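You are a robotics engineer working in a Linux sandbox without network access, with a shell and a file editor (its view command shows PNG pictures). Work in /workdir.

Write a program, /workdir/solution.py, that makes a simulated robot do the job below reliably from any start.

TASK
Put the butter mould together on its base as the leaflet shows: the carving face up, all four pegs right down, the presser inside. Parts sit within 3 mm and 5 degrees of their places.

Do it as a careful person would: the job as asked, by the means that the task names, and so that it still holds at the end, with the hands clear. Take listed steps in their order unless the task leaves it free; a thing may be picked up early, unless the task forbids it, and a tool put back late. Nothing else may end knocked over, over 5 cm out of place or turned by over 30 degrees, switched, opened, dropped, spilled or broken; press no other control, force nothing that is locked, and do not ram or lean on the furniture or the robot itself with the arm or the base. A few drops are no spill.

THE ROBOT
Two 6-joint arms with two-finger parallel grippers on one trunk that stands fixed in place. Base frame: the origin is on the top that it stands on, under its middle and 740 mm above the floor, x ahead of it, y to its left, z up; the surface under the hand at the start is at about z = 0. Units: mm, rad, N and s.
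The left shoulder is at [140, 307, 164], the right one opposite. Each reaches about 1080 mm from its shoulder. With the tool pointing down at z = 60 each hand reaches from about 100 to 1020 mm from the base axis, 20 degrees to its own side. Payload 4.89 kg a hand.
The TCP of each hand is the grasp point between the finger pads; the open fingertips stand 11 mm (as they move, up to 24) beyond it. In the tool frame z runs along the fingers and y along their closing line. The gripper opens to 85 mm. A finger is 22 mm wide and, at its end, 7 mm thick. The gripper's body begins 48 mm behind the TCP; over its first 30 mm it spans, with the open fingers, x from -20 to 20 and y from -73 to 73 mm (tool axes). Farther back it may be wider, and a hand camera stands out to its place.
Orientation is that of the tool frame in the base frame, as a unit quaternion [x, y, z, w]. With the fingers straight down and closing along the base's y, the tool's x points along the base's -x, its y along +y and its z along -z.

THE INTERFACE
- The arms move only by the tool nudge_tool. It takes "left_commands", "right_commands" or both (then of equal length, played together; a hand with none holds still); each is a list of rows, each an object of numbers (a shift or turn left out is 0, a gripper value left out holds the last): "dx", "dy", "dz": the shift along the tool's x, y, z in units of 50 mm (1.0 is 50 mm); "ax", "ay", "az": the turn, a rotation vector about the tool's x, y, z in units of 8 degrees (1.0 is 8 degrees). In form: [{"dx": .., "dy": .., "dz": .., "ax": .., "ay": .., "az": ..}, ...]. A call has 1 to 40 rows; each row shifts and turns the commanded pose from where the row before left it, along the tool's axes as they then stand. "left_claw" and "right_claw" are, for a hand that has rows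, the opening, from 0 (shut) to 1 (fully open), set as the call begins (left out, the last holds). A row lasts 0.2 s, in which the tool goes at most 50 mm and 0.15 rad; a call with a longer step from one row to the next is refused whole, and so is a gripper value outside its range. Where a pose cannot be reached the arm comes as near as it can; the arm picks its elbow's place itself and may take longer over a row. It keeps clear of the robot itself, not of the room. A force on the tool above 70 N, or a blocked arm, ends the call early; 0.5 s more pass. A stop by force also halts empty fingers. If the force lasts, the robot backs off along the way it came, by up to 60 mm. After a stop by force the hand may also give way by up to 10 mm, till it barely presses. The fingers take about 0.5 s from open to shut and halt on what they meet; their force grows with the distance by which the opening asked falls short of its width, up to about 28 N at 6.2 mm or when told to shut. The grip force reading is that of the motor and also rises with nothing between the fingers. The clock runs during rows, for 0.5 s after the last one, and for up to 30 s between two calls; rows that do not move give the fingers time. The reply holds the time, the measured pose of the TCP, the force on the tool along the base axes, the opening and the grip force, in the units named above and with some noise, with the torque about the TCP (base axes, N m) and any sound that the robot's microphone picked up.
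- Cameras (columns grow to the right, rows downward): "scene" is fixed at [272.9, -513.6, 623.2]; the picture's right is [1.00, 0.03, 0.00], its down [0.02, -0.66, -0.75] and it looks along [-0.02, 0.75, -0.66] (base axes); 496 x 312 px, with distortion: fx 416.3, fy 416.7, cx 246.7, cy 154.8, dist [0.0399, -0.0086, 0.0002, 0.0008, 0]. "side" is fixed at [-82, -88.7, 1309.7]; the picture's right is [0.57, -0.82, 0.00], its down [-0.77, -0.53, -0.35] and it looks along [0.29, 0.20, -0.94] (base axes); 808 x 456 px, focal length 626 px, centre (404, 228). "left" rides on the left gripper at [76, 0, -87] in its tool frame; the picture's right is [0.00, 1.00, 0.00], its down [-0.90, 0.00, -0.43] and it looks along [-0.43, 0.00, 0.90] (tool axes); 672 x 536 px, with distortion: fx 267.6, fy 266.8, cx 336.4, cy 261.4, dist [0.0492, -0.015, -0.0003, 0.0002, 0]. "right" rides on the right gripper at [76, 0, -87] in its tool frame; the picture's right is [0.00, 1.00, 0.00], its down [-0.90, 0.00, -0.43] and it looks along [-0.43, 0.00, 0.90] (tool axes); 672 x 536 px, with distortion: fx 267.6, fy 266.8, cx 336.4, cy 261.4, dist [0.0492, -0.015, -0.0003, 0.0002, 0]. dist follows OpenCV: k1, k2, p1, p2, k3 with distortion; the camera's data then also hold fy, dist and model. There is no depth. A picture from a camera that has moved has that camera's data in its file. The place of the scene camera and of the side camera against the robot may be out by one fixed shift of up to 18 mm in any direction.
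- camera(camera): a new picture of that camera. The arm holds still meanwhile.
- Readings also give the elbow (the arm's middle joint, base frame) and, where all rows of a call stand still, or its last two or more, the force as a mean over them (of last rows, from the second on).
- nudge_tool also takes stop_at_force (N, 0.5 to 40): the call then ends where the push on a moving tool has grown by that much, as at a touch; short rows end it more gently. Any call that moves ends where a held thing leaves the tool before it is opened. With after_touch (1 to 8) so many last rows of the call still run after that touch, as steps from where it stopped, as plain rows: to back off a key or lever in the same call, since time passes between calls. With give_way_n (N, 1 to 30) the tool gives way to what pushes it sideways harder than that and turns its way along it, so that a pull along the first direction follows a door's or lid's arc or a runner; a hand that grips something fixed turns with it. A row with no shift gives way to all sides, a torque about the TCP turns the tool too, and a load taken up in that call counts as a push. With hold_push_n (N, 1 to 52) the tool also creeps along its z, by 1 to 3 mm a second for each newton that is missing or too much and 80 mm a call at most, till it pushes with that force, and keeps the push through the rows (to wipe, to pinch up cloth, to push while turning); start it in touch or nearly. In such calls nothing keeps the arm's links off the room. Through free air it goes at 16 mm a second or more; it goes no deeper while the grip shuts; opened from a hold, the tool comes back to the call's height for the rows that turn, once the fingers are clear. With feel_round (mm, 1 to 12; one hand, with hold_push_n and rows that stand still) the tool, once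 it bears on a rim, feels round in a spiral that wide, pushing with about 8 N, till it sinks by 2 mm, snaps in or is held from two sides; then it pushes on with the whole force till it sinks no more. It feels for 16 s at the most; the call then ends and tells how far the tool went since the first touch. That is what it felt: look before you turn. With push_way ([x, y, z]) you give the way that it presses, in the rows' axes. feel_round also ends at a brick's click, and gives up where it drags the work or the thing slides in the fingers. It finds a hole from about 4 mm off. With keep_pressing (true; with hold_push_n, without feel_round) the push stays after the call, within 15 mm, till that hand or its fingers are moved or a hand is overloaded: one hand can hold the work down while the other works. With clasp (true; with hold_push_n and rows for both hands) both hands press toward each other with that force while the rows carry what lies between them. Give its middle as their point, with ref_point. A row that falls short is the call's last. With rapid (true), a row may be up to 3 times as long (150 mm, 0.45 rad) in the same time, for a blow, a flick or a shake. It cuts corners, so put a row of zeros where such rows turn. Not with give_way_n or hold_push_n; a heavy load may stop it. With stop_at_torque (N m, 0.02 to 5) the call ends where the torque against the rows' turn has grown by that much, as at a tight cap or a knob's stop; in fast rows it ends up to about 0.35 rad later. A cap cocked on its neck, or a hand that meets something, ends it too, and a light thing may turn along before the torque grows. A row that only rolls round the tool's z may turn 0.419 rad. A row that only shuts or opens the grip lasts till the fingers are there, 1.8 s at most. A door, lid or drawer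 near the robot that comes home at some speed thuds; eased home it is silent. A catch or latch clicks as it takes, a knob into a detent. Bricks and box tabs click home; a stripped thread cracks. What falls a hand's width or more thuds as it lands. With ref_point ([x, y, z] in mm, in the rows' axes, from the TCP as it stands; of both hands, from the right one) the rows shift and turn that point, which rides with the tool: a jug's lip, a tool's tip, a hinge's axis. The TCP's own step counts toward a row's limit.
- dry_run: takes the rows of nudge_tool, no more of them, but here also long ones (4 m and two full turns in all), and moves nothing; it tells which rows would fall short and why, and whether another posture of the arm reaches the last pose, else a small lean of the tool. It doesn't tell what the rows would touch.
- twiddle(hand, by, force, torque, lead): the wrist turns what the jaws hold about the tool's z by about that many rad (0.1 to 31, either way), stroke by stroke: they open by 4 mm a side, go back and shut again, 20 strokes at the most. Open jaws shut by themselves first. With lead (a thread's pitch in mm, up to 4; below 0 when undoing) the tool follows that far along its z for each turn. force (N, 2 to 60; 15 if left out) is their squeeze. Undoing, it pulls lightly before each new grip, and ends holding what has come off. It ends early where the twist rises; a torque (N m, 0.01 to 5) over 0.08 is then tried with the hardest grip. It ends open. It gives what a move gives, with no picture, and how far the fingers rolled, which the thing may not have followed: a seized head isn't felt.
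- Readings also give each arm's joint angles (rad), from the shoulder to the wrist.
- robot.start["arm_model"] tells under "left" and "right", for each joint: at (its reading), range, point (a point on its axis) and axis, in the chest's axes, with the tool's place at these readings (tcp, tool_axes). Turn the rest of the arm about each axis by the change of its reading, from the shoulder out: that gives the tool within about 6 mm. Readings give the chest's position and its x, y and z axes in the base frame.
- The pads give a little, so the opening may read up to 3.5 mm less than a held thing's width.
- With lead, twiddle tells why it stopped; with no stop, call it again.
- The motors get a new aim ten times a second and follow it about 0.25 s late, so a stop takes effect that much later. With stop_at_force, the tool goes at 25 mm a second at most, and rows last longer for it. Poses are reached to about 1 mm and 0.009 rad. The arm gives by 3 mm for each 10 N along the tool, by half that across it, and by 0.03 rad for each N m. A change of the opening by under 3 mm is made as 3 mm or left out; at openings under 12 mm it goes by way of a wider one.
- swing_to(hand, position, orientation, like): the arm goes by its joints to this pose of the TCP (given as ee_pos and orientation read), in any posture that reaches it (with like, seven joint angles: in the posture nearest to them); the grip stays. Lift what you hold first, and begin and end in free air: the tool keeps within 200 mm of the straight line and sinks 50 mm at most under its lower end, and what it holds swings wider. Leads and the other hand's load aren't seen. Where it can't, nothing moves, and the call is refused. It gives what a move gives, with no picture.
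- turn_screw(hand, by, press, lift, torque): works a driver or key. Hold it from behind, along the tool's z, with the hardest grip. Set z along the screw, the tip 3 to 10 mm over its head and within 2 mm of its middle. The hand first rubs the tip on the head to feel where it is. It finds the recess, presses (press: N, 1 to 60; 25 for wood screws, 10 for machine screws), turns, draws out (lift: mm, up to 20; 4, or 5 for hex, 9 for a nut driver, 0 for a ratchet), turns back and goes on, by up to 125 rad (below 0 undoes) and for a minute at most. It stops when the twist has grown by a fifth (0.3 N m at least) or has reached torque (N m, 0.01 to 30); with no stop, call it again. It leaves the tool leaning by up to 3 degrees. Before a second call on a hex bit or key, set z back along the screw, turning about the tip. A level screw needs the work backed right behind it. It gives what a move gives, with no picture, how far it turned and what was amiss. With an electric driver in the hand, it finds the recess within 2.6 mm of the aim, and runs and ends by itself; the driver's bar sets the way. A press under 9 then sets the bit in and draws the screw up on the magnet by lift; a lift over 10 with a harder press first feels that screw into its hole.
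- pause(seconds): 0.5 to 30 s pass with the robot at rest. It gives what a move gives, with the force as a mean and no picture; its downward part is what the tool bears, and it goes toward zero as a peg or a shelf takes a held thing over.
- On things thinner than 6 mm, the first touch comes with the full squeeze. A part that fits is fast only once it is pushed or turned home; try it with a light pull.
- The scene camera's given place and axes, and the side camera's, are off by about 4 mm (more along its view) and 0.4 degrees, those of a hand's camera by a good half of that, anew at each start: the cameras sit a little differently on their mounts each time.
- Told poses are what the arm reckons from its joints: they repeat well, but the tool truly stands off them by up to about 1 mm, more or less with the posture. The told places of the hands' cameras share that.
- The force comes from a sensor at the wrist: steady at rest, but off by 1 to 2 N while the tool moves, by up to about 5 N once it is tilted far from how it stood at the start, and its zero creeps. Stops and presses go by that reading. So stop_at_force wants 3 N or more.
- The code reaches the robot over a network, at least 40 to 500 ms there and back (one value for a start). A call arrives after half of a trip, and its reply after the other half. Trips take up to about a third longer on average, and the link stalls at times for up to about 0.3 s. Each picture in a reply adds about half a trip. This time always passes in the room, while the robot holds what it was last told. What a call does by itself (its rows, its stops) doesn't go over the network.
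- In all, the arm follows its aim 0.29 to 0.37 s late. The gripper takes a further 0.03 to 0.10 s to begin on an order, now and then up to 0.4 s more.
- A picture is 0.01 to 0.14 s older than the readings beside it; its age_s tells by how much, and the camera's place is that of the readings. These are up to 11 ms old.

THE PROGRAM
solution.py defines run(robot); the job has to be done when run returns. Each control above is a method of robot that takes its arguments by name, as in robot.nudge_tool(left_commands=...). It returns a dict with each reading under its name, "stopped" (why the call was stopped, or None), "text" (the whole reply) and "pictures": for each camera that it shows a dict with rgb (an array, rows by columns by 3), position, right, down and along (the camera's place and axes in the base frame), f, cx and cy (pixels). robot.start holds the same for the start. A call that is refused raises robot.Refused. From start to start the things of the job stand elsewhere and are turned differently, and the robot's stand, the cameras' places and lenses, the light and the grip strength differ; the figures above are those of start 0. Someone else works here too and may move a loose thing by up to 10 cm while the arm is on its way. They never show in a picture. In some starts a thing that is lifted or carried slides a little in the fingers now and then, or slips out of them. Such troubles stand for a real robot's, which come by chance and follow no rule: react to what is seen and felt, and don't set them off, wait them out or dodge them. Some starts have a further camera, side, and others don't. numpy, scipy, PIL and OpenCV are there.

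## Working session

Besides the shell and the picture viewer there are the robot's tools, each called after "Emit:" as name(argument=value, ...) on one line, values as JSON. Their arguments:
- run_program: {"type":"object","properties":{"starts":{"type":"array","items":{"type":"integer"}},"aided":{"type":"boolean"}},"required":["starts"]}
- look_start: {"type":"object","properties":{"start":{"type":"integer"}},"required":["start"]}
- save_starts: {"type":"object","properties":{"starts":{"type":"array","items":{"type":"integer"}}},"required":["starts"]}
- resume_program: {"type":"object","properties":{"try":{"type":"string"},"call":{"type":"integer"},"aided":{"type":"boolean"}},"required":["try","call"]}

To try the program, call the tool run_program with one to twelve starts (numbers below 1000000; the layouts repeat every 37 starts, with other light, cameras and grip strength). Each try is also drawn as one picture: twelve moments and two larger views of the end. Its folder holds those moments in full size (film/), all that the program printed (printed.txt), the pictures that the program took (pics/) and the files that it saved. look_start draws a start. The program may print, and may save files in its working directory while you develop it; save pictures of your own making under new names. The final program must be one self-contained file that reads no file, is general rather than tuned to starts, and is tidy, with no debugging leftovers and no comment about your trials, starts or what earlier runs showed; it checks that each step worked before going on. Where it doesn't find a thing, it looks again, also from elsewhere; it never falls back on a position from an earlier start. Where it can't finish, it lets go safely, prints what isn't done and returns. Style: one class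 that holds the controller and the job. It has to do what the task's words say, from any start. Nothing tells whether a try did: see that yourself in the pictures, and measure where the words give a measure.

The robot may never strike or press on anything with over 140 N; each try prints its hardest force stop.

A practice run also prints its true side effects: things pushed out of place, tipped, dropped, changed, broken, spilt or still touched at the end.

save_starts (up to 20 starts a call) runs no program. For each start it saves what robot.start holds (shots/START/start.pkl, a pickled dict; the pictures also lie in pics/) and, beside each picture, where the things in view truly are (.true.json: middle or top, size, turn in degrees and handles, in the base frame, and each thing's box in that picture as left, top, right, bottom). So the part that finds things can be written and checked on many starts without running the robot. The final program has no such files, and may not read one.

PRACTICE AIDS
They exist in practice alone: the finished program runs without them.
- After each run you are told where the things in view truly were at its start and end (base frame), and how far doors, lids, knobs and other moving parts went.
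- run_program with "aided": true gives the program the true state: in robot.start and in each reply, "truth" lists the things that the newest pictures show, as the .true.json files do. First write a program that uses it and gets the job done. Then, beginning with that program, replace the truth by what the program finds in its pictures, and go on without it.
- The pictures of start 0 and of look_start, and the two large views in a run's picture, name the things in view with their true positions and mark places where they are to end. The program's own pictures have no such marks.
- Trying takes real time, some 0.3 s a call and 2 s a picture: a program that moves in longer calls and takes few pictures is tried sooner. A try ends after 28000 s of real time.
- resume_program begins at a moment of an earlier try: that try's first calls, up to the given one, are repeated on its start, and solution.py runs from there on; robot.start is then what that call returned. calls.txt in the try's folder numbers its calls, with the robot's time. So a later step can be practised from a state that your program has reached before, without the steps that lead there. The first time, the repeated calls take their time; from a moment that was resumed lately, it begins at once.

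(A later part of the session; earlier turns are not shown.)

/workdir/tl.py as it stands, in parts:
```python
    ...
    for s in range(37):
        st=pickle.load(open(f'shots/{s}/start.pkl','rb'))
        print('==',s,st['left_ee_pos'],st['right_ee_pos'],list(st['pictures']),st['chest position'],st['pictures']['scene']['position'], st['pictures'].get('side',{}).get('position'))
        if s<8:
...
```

View /workdir/lay0.png

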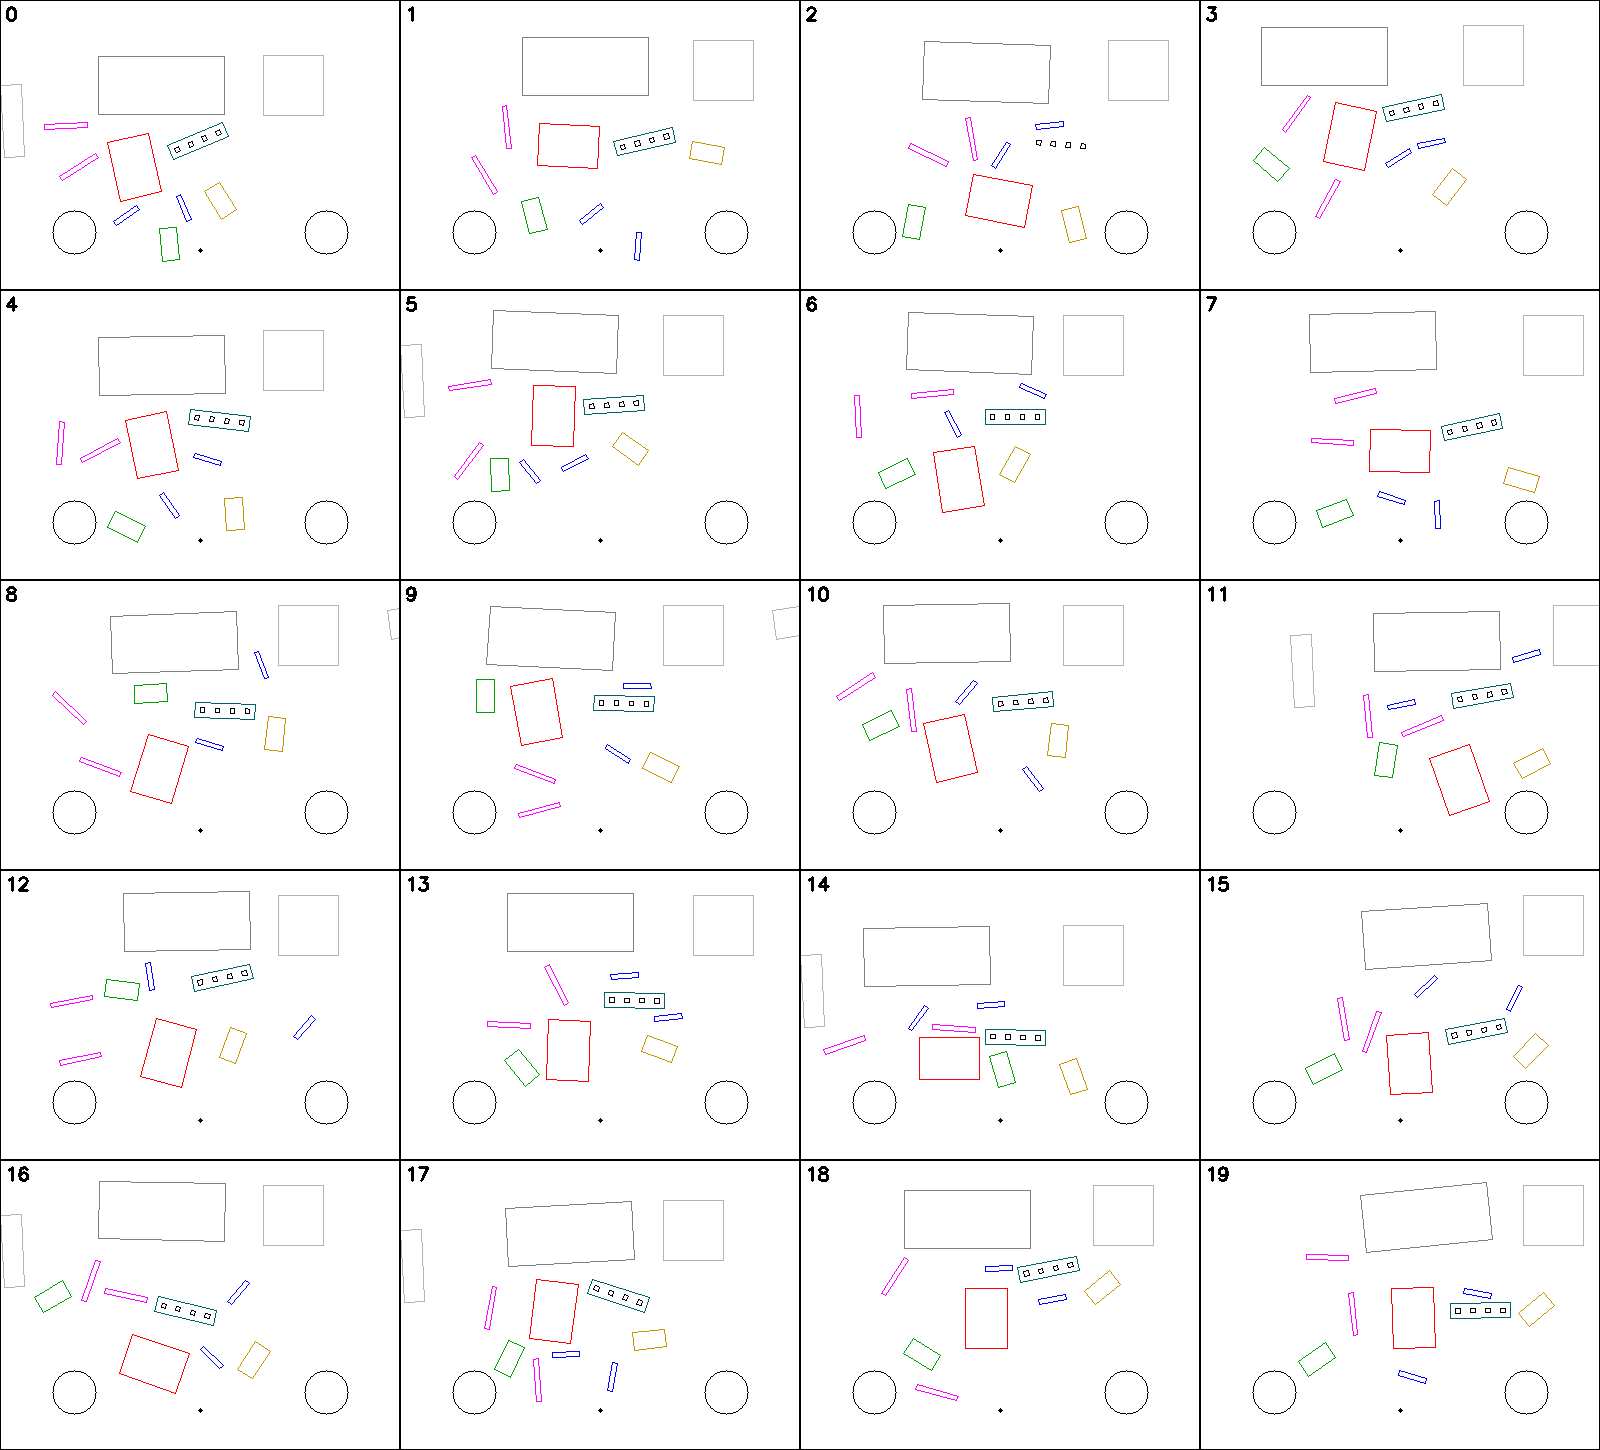

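View /workdir/lay1.png

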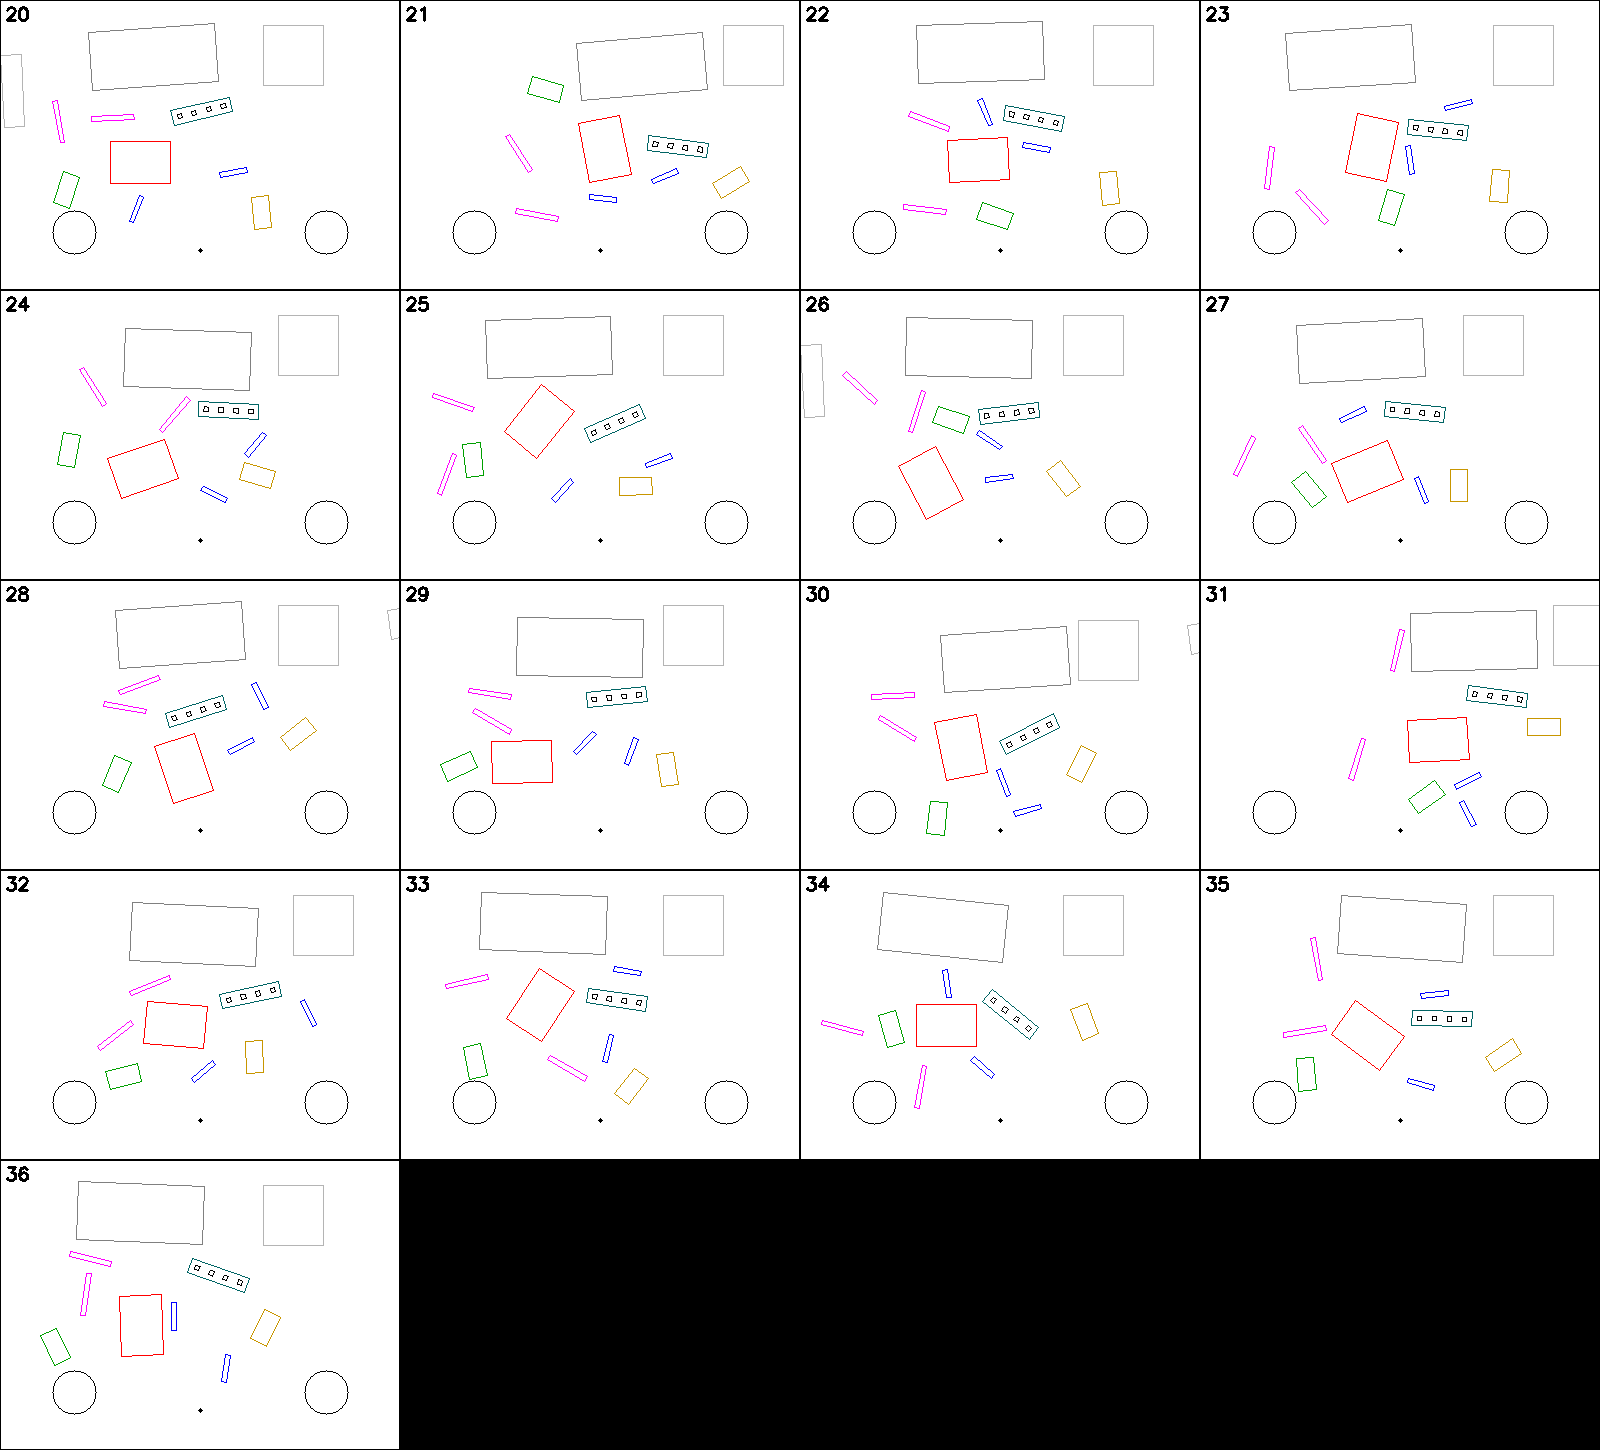

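```bash
cd /workdir; cat > mont.py <<'EOF'
import cv2,numpy as np,pickle,sys
def load(s): return pickle.load(open(f'shots/{s}/start.pkl','rb'))
ims=[]
for s in range(37):
    p=load(s)['pictures']['side']['rgb'][:,:,::-1]
    print(s,p.shape,load(s)['pictures']['scene']['rgb'].shape,load(s)['pictures']['left']['rgb'].shape,load(s)['pictures']['left']['f'],end=' | ')
    im=cv2.resize(p,(500,282),interpolation=cv2.INTER_AREA); cv2.putText(im,str(s),(5,20),0,0.7,(0,255,255),2); ims.append(im)
while len(ims)<40: ims.append(ims[0]*0)
for k in range(2):
    cv2.imwrite(f'm{k}.jpg',np.vstack([np.hstack(ims[k*20+i*4:k*20+i*4+4]) for i in range(5)]))
EOF
python3 mont.py
```

```text
0 (456, 808, 3) (312, 496, 3) (536, 672, 3) 267.6 | 1 (456, 808, 3) (312, 496, 3) (536, 672, 3) 267.6 | 2 (456, 808, 3) (312, 496, 3) (536, 672, 3) 267.6 | 3 (456, 808, 3) (312, 496, 3) (536, 672, 3) 267.6 | 4 (456, 808, 3) (312, 496, 3) (536, 672, 3) 267.6 | 5 (456, 808, 3) (312, 496, 3) (536, 672, 3) 267.6 | 6 (456, 808, 3) (312, 496, 3) (536, 672, 3) 267.6 | 7 (456, 808, 3) (312, 496, 3) (536, 672, 3) 267.6 | 8 (456, 808, 3) (312, 496, 3) (536, 672, 3) 267.6 | 9 (456, 808, 3) (312, 496, 3) (536, 672, 3) 267.6 | 10 (456, 808, 3) (312, 496, 3) (536, 672, 3) 267.6 | 11 (456, 808, 3) (312, 496, 3) (536, 672, 3) 267.6 | 12 (456, 808, 3) (312, 496, 3) (536, 672, 3) 267.6 | 13 (456, 808, 3) (312, 496, 3) (536, 672, 3) 267.6 | 14 (456, 808, 3) (312, 496, 3) (536, 672, 3) 267.6 | 15 (456, 808, 3) (312, 496, 3) (536, 672, 3) 267.6 | 16 (456, 808, 3) (312, 496, 3) (536, 672, 3) 267.6 | 17 (456, 808, 3) (312, 496, 3) (536, 672, 3) 267.6 | 18 (456, 808, 3) (312, 496, 3) (536, 672, 3) 267.6 | 19 (456, 808, 3) (312, 496, 3) (536, 672, 3) 267.6 | 20 (456, 808, 3) (312, 496, 3) (536, 672, 3) 267.6 | 21 (456, 808,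 3) (312, 496, 3) (536, 672, 3) 267.6 | 22 (456, 808, 3) (312, 496, 3) (536, 672, 3) 267.6 | 23 (456, 808, 3) (312, 496, 3) (536, 672, 3) 267.6 | 24 (456, 808, 3) (312, 496, 3) (536, 672, 3) 267.6 | 25 (456, 808, 3) (312, 496, 3) (536, 672, 3) 267.6 | 26 (456, 808, 3) (312, 496, 3) (536, 672, 3) 267.6 | 27 (456, 808, 3) (312, 496, 3) (536, 672, 3) 267.6 | 28 (456, 808, 3) (312, 496, 3) (536, 672, 3) 267.6 | 29 (456, 808, 3) (312, 496, 3) (536, 672, 3) 267.6 | 30 (456, 808, 3) (312, 496, 3) (536, 672, 3) 267.6 | 31 (456, 808, 3) (312, 496, 3) (536, 672, 3) 267.6 | 32 (456, 808, 3) (312, 496, 3) (536, 672, 3) 267.6 | 33 (456, 808, 3) (312, 496, 3) (536, 672, 3) 267.6 | 34 (456, 808, 3) (312, 496, 3) (536, 672, 3) 267.6 | 35 (456, 808, 3) (312, 496, 3) (536, 672, 3) 267.6 | 36 (456, 808, 3) (312, 496, 3) (536, 672, 3) 267.6 | 
```

View /workdir/m0.jpg

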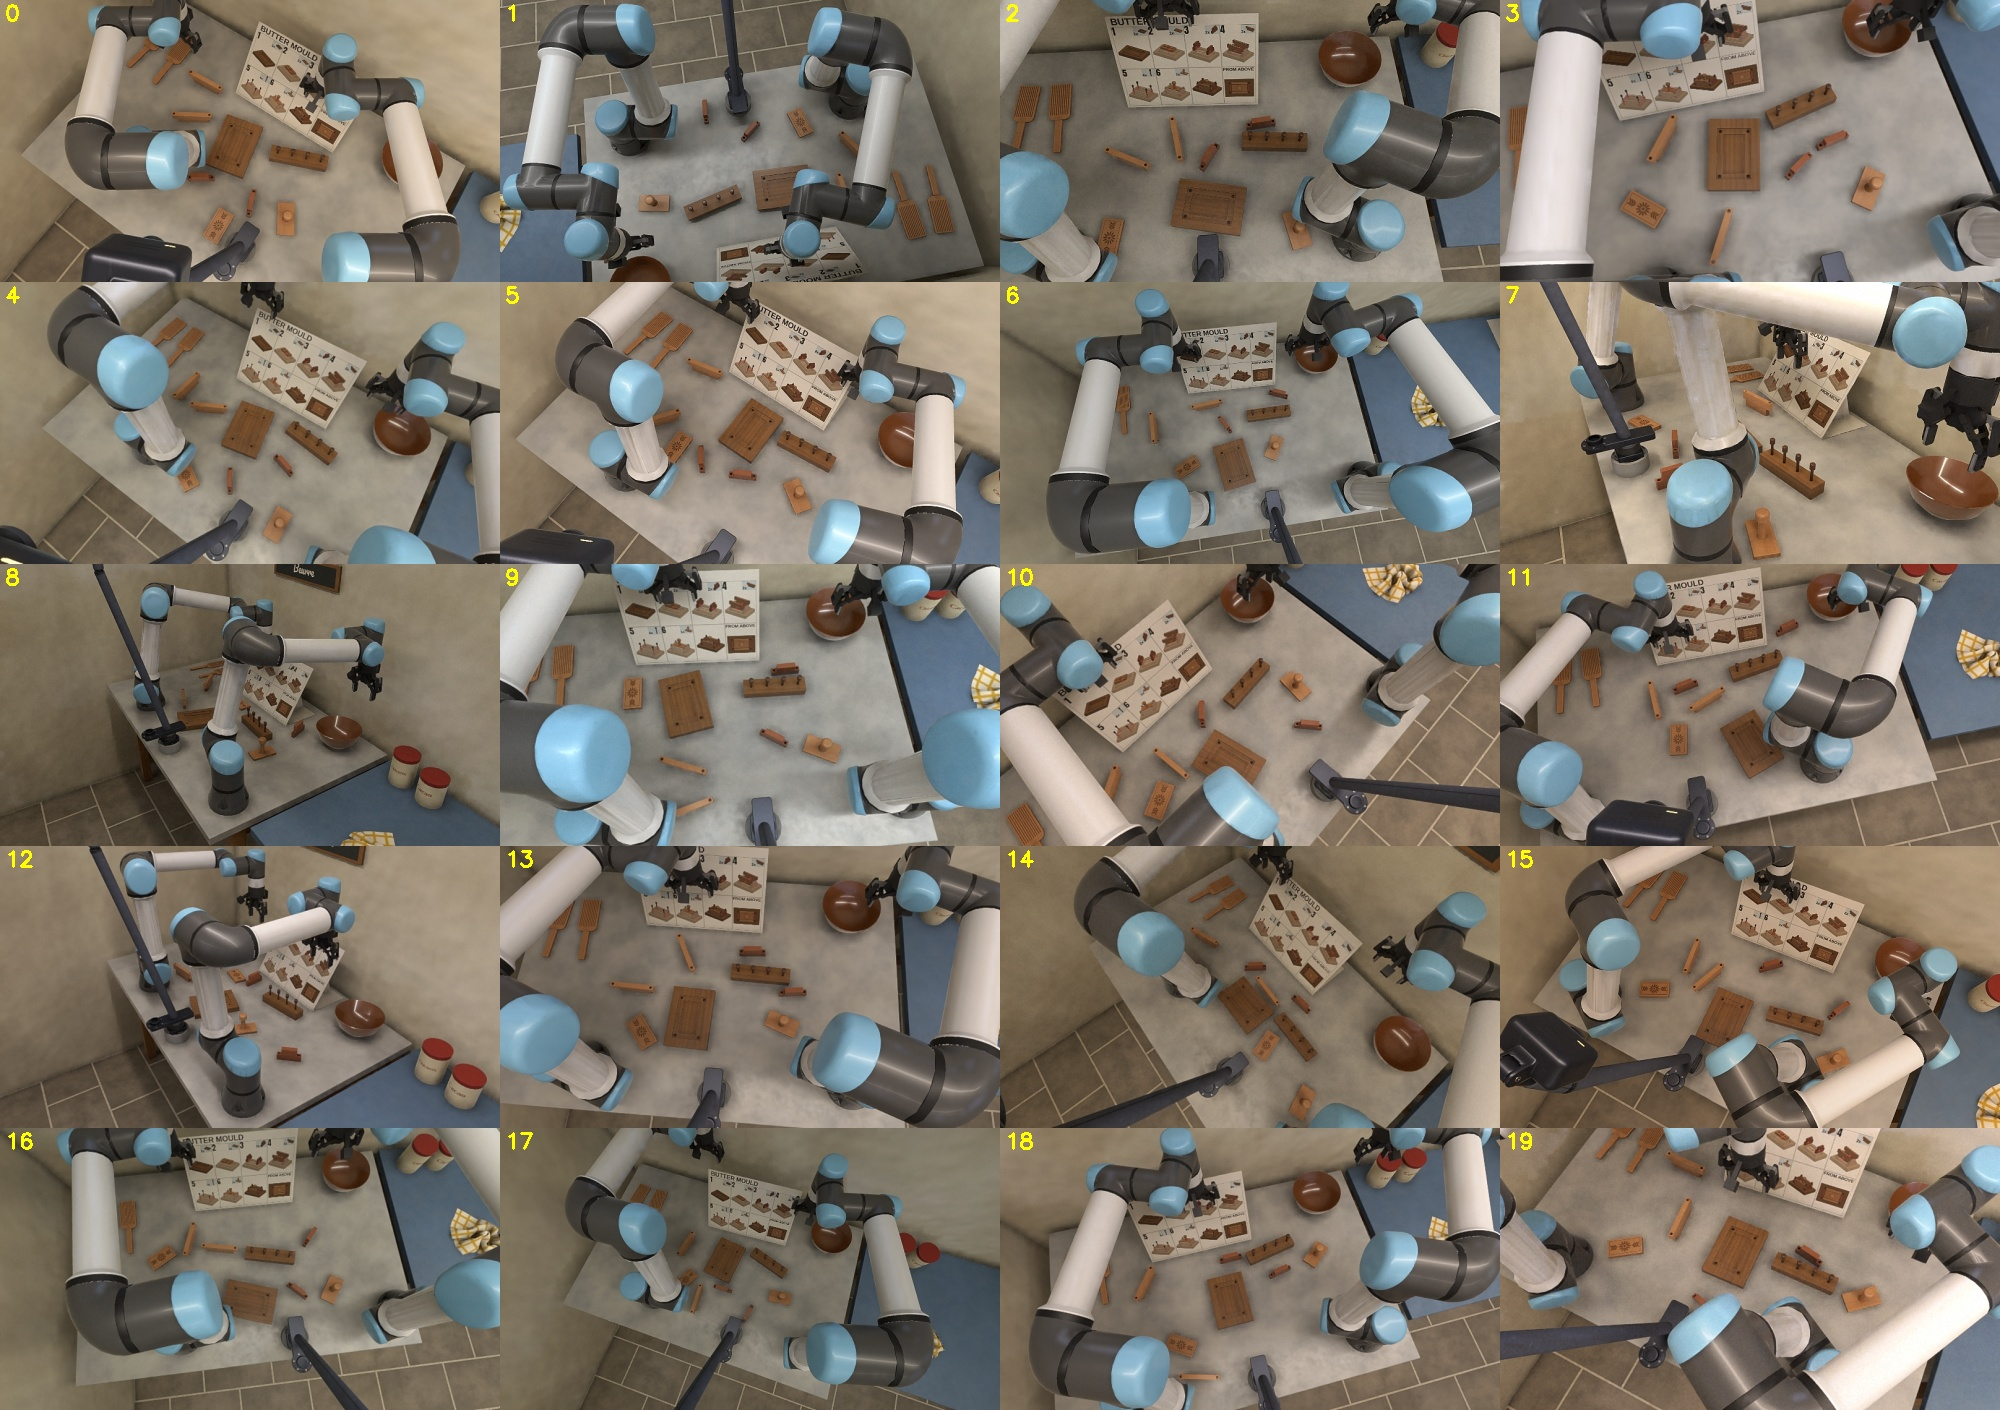

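View /workdir/m1.jpg

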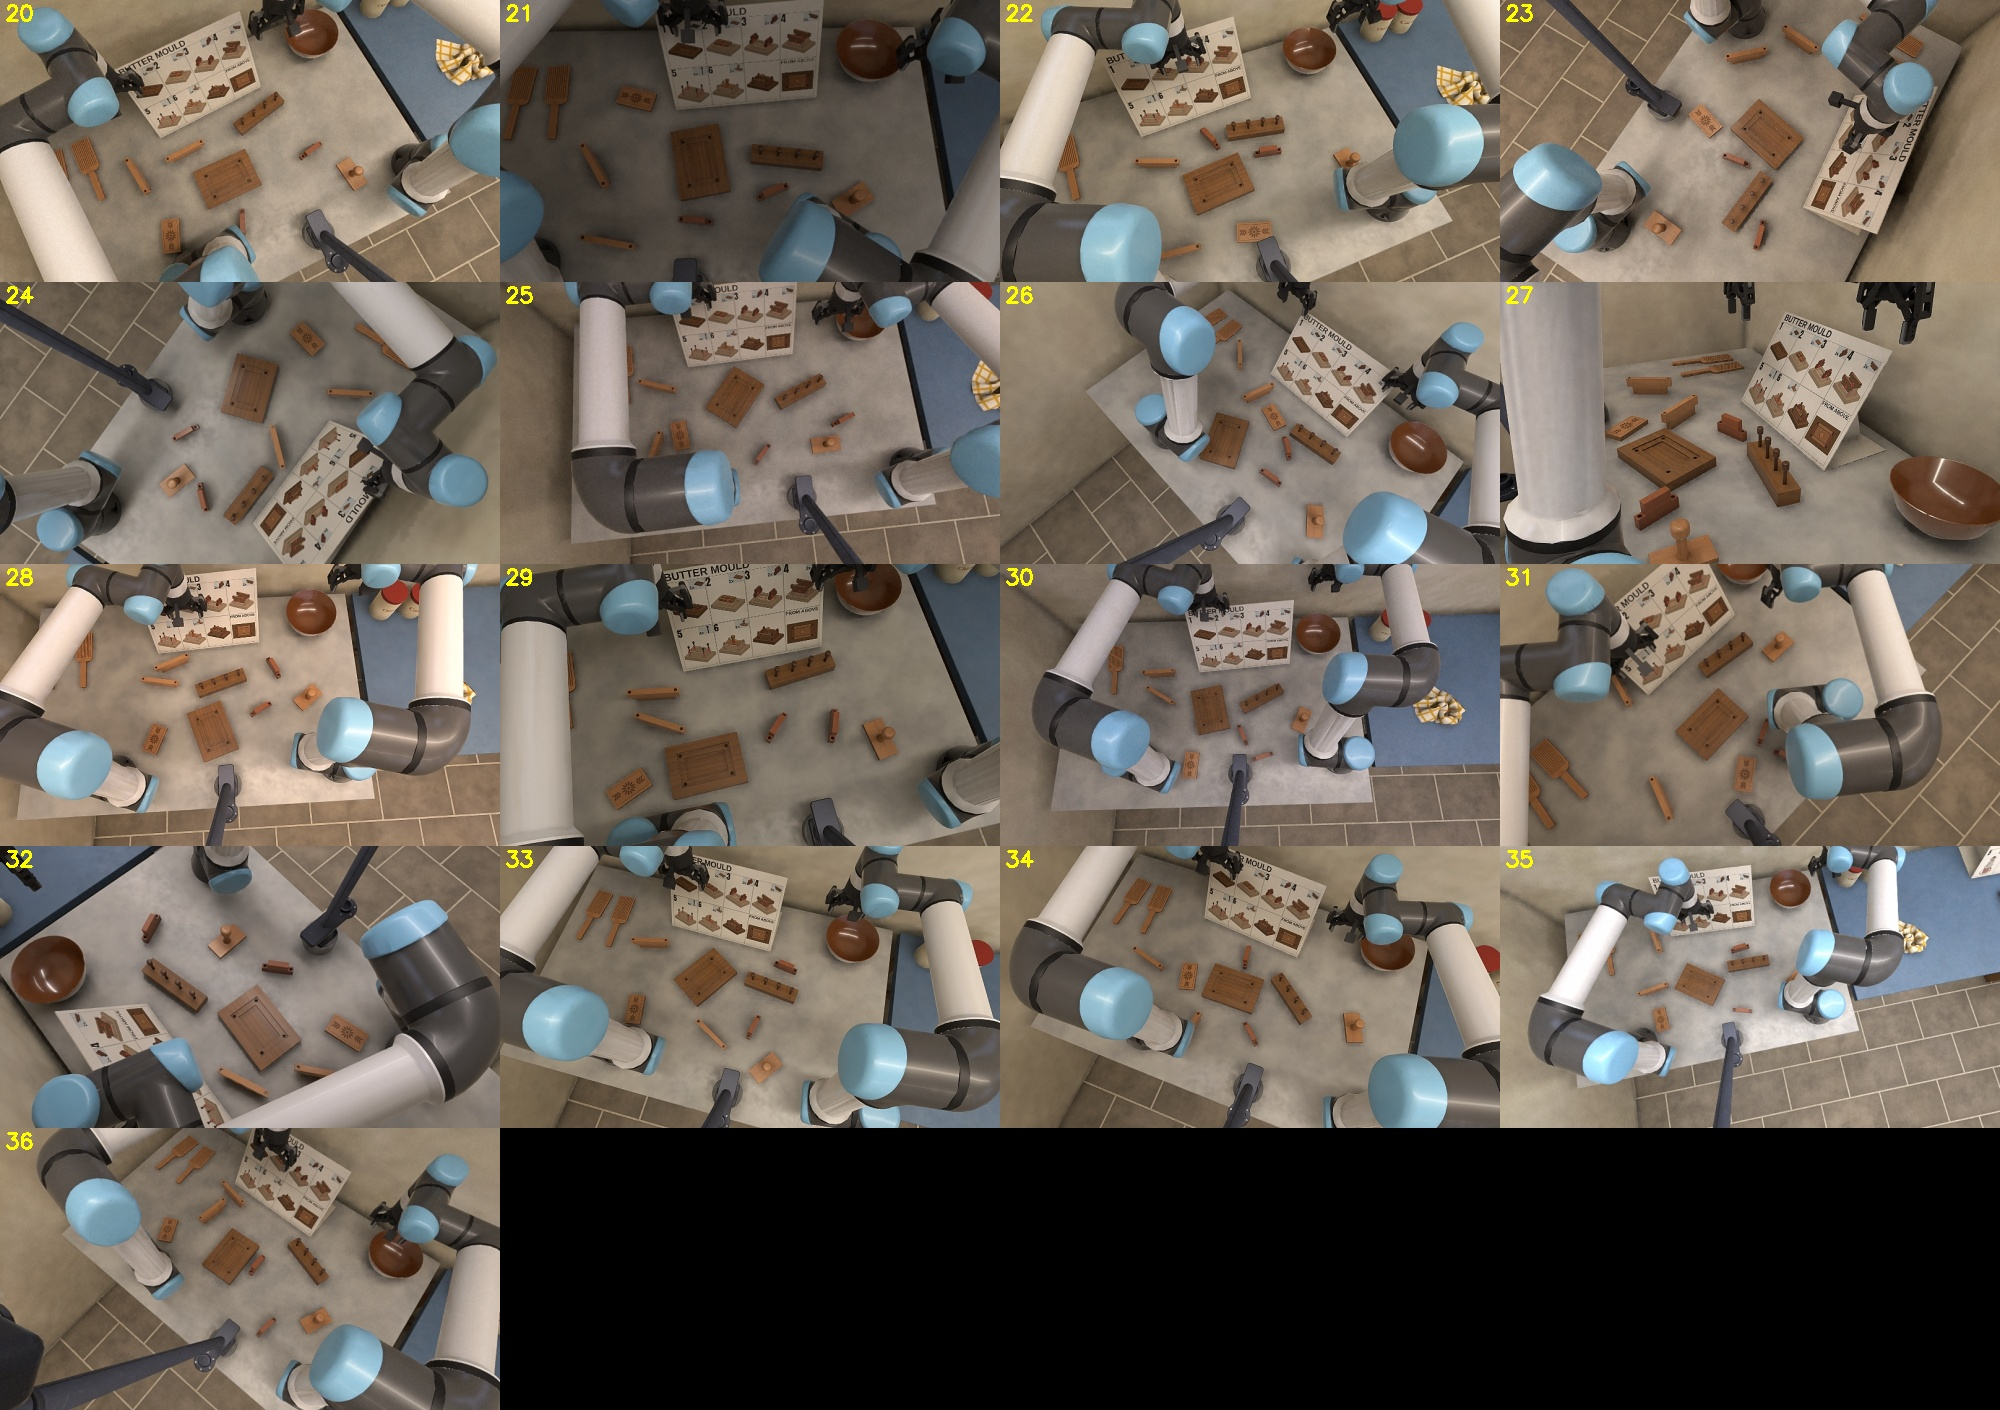

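```bash
cd /workdir; mkdir -p dev; cat > dev/lib0.py <<'EOF'
import numpy as np, pickle, cv2
from scipy.spatial.transform import Rotation as Rot
def down(yaw):
    """tool pointing down; yaw = turn about base z from the standard pose"""
    return Rot.from_euler('z',yaw).as_matrix()@np.diag([-1.,1,-1])
class Bot:
    def __init__(s,robot):
        s.r=robot; s.last=robot.start; s.n=0
        s.cmd={h:s.pose(h) for h in('left','right')}
    def pose(s,h):
        return np.array(s.last[h+'_ee_pos'],float),Rot.from_quat(s.last[h+'_orientation']).as_matrix()
    def rows(s,p,R,p1,R1,step=40,ang=0.12):
        rv=Rot.from_matrix(R.T@R1).as_rotvec()
        n=int(max(1,np.ceil(np.linalg.norm(p1-p)/step),np.ceil(np.linalg.norm(rv)/ang)))
        out=[]
        for i in range(n):
            Ri=R@Rot.from_rotvec(rv*i/n).as_matrix()
            d=Ri.T@(p1-p)/n/50; a=np.degrees(rv/n)/8
            out.append(dict(dx=d[0],dy=d[1],dz=d[2],ax=a[0],ay=a[1],az=a[2]))
        return [{k:float(v) for k,v in r.items()} for r in out]
    def move(s,h,p1,R1=None,step=40,claw=None,**kw):
        p,R=s.pose(h)
        if R1 is None: R1=R
        rows=s.rows(p,R,np.array(p1,float),R1,step)
        if claw is not None: kw[h+'_claw']=claw
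        while rows:
            s.last=s.r.nudge_tool(**{h+'_commands':rows[:40]},**kw); rows=rows[40:]
        p,R=s.pose(h)
        print('move',h,np.round(p1,1),'->',p,'rot err',np.round(np.degrees(Rot.from_matrix(R.T@R1).as_rotvec()),2),s.last['stopped'],s.last['t'],s.last[h+'_joint angles'],list(s.last.get('pictures',{})))
        return s.last
    def pic(s,c,name=None):
        o=s.r.camera(camera=c); s.last=o
        p=o['pictures'][c]
        pickle.dump(dict(p,**{k:v for k,v in o.items() if k!='pictures'}),open(f'{name or s.n}.pkl','wb')); s.n+=1
        return p
EOF
cat dev/lib0.py > solution.py; cat >> solution.py <<'EOF'
def run(robot):
    b=Bot(robot)
    print(b.move('right',[400,30,300])['text'])
    print(robot.dry_run(right_commands=[dict(dx=1.0),dict(dx=4.0),dict(dx=4.0),dict(dx=4.0)]))
    # leaflet
    Rl=Rot.from_euler('y',-30,degrees=True).as_matrix()@down(np.pi)
    b.move('right',[330,0,300],down(np.pi/2))
    b.move('right',[330,0,300],down(np.pi*0.95))
    for y in (0,130,240):
        b.move('right',[400,y,170],Rot.from_euler('y',-55,degrees=True).as_matrix()@down(np.pi*0.95))
        print(b.pic('right').keys())
    print(b.last['text'])
EOF
```

```text
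(no output)
```

Emit:
run_program(starts=[0], aided=true)

```text
start 0: the program crashed; ended at 10 s after 6 calls; force stops 0; side effects: none; picture: runs/003_start0/film.png
truly, at the start (base frame, mm): mould base middle [276.0, 218.0, 13.0], turned 13.0 degrees; carved plate middle [19.0, 102.0, 7.0], turned 5.0 degrees; end board middle [140.0, 54.0, 28.0], turned 22.0 degrees; side board middle [276.0, 403.0, 28.0], turned -58.0 degrees; end board middle [115.0, 245.0, 28.0], turned -55.0 degrees; side board middle [414.0, 447.0, 28.0], turned 93.0 degrees; corner peg middle [334.0, 76.0, 49.0], turned -67.0 degrees; corner peg middle [353.0, 30.0, 49.0], turned -67.0 degrees; corner peg middle [373.0, -16.0, 49.0], turned -67.0 degrees; corner peg middle [392.0, -62.0, 49.0], turned -67.0 degrees; butter presser middle [164.0, -69.0, 42.0], turned 32.0 degrees; leaflet middle [549.0, 130.0, 133.0], turned -90.0 degrees; peg block middle [363.0, 7.0, 18.0], turned -67.0 degrees; butter paddle middle [430.0, 624.0, 7.0], turned 93.0 degrees; butter paddle middle [430.0, 738.0, 7.0], turned 86.0 degrees; buttermilk basin middle [550.0, -310.0, 43.0], turned -90.0 degrees
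truly, at the end (base frame, mm): mould base middle [276.0, 218.0, 13.0], turned 13.0 degrees; carved plate middle [19.0, 102.0, 7.0], turned 5.0 degrees; end board middle [140.0, 54.0, 28.0], turned 22.0 degrees; side board middle [276.0, 403.0, 28.0], turned -58.0 degrees; end board middle [115.0, 245.0, 28.0], turned -55.0 degrees; side board middle [414.0, 447.0, 28.0], turned 93.0 degrees; corner peg middle [334.0, 76.0, 49.0], turned -67.0 degrees; corner peg middle [353.0, 30.0, 49.0], turned -67.0 degrees; corner peg middle [373.0, -16.0, 49.0], turned -67.0 degrees; corner peg middle [392.0, -62.0, 49.0], turned -67.0 degrees; butter presser middle [164.0, -69.0, 42.0], turned 32.0 degrees; peg block middle [363.0, 7.0, 18.0], turned -67.0 degrees; leaflet middle [549.0, 130.0, 133.0], turned -90.0 degrees; butter paddle middle [430.0, 624.0, 7.0], turned 93.0 degrees; butter paddle middle [430.0, 738.0, 7.0], turned 86.0 degrees; buttermilk basin middle [550.0, -310.0, 43.0], turned -90.0 degrees
.0, 76.0, 49.0], 'size': [15.0, 15.0, 81.0], 'yaw': -67.0, 'tilt': 0, 'foot_top_z': [8.0, 89.0]}, {'name': 'corner peg', 'centre': [353.0, 30.0, 49.0], 'size': [15.0, 15.0, 81.0], 'yaw': -67.0, 'tilt': 0, 'foot_top_z': [8.0, 89.0]}, {'name': 'corner peg', 'centre': [373.0, -16.0, 49.0], 'size': [15.0, 15.0, 81.0], 'yaw': -67.0, 'tilt': 0, 'foot_top_z': [8.0, 89.0]}, {'name': 'corner peg', 'centre': [392.0, -62.0, 49.0], 'size': [15.0, 15.0, 81.0], 'yaw': -67.0, 'tilt': 0, 'foot_top_z': [8.0, 89.0]}, {'name': 'butter presser', 'centre': [164.0, -69.0, 42.0], 'size': [108.0, 58.0, 84.0], 'yaw': 32.0, 'tilt': 0, 'foot_top_z': [0.0, 84.0]}, {'name': 'leaflet', 'centre': [549.0, 130.0, 133.0], 'size': [420.0, 193.0, 265.0], 'yaw': -90.0, 'tilt': 0, 'foot_top_z': [0.0, 265.0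]}, {'name': 'butter paddle', 'centre': [430.0, 624.0, 7.0], 'size': [68.0, 240.0, 13.0], 'yaw': 93.0, 'tilt': 0, 'foot_top_z': [0.0, 13.0]}, {'name': 'peg block', 'centre': [363.0, 7.0, 18.0], 'size': [200.0, 50.0, 36.0], 'yaw': -67.0, 'tilt': 0, 'foot_top_z': [0.0, 36.0]}, {'name': 'butter paddle', 'centre': [430.0, 738.0, 7.0], 'size': [68.0, 240.0, 13.0], 'yaw': 86.0, 'tilt': 0, 'foot_top_z': [0.0, 13.0]}], 'pictures': {}}
move right [330   0 300] -> [3.301e+02 3.000e-01 2.998e+02] rot err [ 0.08  0.08 -0.16] None 4.7 [0.728, -0.019, 0.0, 1.71, 1.691, 1.569, -0.841] []
move right [330   0 300] -> [330.1   0.6 299.8] rot err [0.12 0.11 0.05] None 7.7 [0.73, -0.016, 0.0, 1.707, 1.688, 1.571, -2.257] []
move right [400   0 170] -> [399.7  -0.4 170.8] rot err [-0.01 -0.08  0.07] None 10.2 [0.939, 0.302, 0.0, 2.246, 3.25, 2.293, -2.321] []
dict_keys(['position', 'right', 'down', 'along', 'f', 'cx', 'cy', 'fy', 'dist', 'model', 'age_s', 'rgb'])
Traceback (most recent call last):
  File "solution.py", line 45, in run
    b.move('right',[400,y,170],Rot.from_euler('y',-55,degrees=True).as_matrix()@down(np.pi*0.95))
    ~~~~~~^^^^^^^^^^^^^^^^^^^^^^^^^^^^^^^^^^^^^^^^^^^^^^^^^^^^^^^^^^^^^^^^^^^^^^^^^^^^^^^^^^^^^^^
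  File "solution.py", line 22, in move
    p,R=s.pose(h)
        ~~~~~~^^^
  File "solution.py", line 11, in pose
    return np.array(s.last[h+'_ee_pos'],float),Rot.from_quat(s.last[h+'_orientation']).as_matrix()
                    ~~~~~~^^^^^^^^^^^^^
KeyError: 'right_ee_pos'
```

```bash
cd /workdir; ls -R runs/003_start0 | head -40; cut -c1-900 runs/003_start0/printed.txt | head -40; cat runs/003_start0/calls.txt | cut -c1-200
```

```text
runs/003_start0:
0.pkl
calls.txt
film
film.png
pics
printed.txt
solution.py

runs/003_start0/film:
00_0s.png
01_0s.png
02_0s.png
03_8s.png
04_8s.png
05_8s.png
06_8s.png
07_8s.png
08_8s.png
09_10s.png
10_10s.png
11_10s.png

runs/003_start0/pics:
000_left.json
000_left.png
000_right.json
000_right.png
000_scene.json
000_scene.png
000_side.json
000_side.png
007_right.json
007_right.png
move right [400  30 300] -> [399.9  29.7 300.1] rot err [ 0.11  0.11 -0.  ] None 1.2 [0.684, 0.134, 0.0, 1.546, 1.686, 1.573, 0.684] []
t: 1.2
left_ee_pos: [402.5, 497.6, 255.2]
left_orientation: [0.0, 1.0, 0.0, 0.0]
left_ft_force: [0.0, 0.2, 0.2]
left_wrist_torque: [-0.02, 0.0, 0.0]
left_width: 85.1
left_grasp_force: 0.0
left_joint angles: [-0.614, -0.394, 0.0, 2.115, 1.723, 1.571, -0.614]
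left_elbow: [-69.1, 319.9, 557.1]
right_ee_pos: [399.9, 29.7, 300.1]
right_orientation: [0.0, 1.0, 0.001, 0.002]
right_ft_force: [0.0, 0.6, 0.0]
right_wrist_torque: [-0.08, 0.01, 0.0]
right_width: 85.1
right_grasp_force: 0.0
right_joint angles: [0.684, 0.134, 0.0, 1.546, 1.686, 1.573, 0.684]
right_elbow: [99.9, -379.0, 585.2]
right joints allow a turn about the tool's z of: [2.269, -3.665]
chest position: [-0.0, 0.0, 163.9]
chest axes: [[1.0, 0.0, 0.0], [0.0, 1.0, 0.0], [0.0, 0.0, 1.0]]
{'stopped': None, 'text': "right hand would fall short: row 3, 4 (row 3: the arm would meet the robot's body; short by 84.0 mm and 0.0 rad; another posture of the arm reaches the last pose)", 'right hand would fall short': "row 3, 4 (row 3: the arm would meet the robot's body; short by 84.0 mm and 0.0 rad; another posture of the arm reaches the last pose)", 'truth': [{'name': 'mould base', 'centre': [276.0, 218.0, 13.0], 'size': [200.0, 140.0, 26.0], 'yaw': 13.0, 'tilt': 0, 'foot_top_z': [0.0, 26.0]}, {'name': 'carved plate', 'centre': [19.0, 102.0, 7.0], 'size': [109.0, 59.0, 14.0], 'yaw': 5.0, 'tilt': 0, 'foot_top_z': [0.0, 14.0]}, {'name': 'end board', 'centre': [140.0, 54.0, 28.0], 'size': [92.0, 16.0, 55.0], 'yaw': 22.0, 'tilt': 0, 'foot_top_z': [0.0, 55.0]}, {'name': 'side board', 'centre': [276.0, 403.0, 28.0], 'size': [142.0, 16.0, 55.0], 'yaw': -58.0, 'tilt': 0, 'foot_top_z': [0
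move right [330   0 300] -> [3.301e+02 3.000e-01 2.998e+02] rot err [ 0.08  0.08 -0.16] None 4.7 [0.728, -0.019, 0.0, 1.71, 1.691, 1.569, -0.841] []
move right [330   0 300] -> [330.1   0.6 299.8] rot err [0.12 0.11 0.05] None 7.7 [0.73, -0.016, 0.0, 1.707, 1.688, 1.571, -2.257] []
move right [400   0 170] -> [399.7  -0.4 170.8] rot err [-0.01 -0.08  0.07] None 10.2 [0.939, 0.302, 0.0, 2.246, 3.25, 2.293, -2.321] []
dict_keys(['position', 'right', 'down', 'along', 'f', 'cx', 'cy', 'fy', 'dist', 'model', 'age_s', 'rgb'])
Traceback (most recent call last):
  File "solution.py", line 45, in run
    b.move('right',[400,y,170],Rot.from_euler('y',-55,degrees=True).as_matrix()@down(np.pi*0.95))
    ~~~~~~^^^^^^^^^^^^^^^^^^^^^^^^^^^^^^^^^^^^^^^^^^^^^^^^^^^^^^^^^^^^^^^^^^^^^^^^^^^^^^^^^^^^^^^
  File "solution.py", line 22, in move
    p,R=s.pose(h)
        ~~~~~~^^^
  File "solution.py", line 11, in pose
    return np.array(s.last[h+'_ee_pos'],float),Rot.from_quat(s.last[h+'_orientation']).as_matrix()
                    ~~~~~~^^^^^^^^^^^^^
1 1.2 s nudge_tool
2 1.3 s dry_run
3 4.7 s nudge_tool
4 7.7 s nudge_tool
5 10.2 s nudge_tool
6 10.2 s camera
```

```bash
cd /workdir; sed -i 's/o=s.r.camera(camera=c); s.last=o/o=s.r.camera(camera=c)/; s/for k,v in o.items() if k/for k,v in s.last.items() if k/' dev/lib0.py; sed -i '1a np.set_printoptions(suppress=True,linewidth=200)' dev/lib0.py
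cat dev/lib0.py > solution.py; cat >> solution.py <<'EOF'
def run(robot):
    b=Bot(robot)
    b.move('right',[400,30,300])
    b.move('right',[330,0,300],down(np.pi/2))
    b.move('right',[330,0,300],down(np.pi*0.95))
    for y in (20,130,240):
        b.move('right',[440,y,130],Rot.from_euler('y',-65,degrees=True).as_matrix()@down(np.pi*0.99))
        b.pic('right')
    b.move('right',[330,100,250],down(np.pi*0.95))
    b.move('right',[330,100,250],down(np.pi/2))
    b.move('right',[330,100,250],down(0))
    a=np.radians(13)
    for d,z in((70,120),(20,70),(120,70)):
        b.move('right',[276+d*np.cos(a),218+d*np.sin(a),z],down(a)); b.pic('right')
    b.move('right',[330,100,200],down(0))
    # pegs
    a=np.radians(23)
    b.move('right',[363,7,150],down(a)); b.pic('right')
    b.move('right',[333,-6,110],Rot.from_euler('z',a).as_matrix()@Rot.from_euler('y',-20,degrees=True).as_matrix()@down(0)); b.pic('right')
    b.move('right',[330,0,200],down(0))
    # end board
    a=np.radians(22+90)
    b.move('right',[140,54,200],down(a))
    b.move('right',[140,54,90],down(a)); b.pic('right')
    b.move('right',[140,54,200],down(a))
    a=np.radians(22)
    b.move('right',[140,54,200],down(a))
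    b.move('right',[170,66,90],down(a)); b.pic('right')
    b.move('right',[140,54,200],down(a))
    a=np.radians(32+90)
    b.move('right',[164,-69,200],down(a))
    b.move('right',[164,-69,110],down(a)); b.pic('right')
    b.move('right',[164,-69,200],down(a))
    b.move('right',[400,-69,250],down(0))
    b.move('left',[414,447,200],down(0));
    b.move('left',[390,447,90],down(0)); b.pic('left')
    b.move('left',[414,447,200],down(0));
EOF
```

```text
(no output)
```

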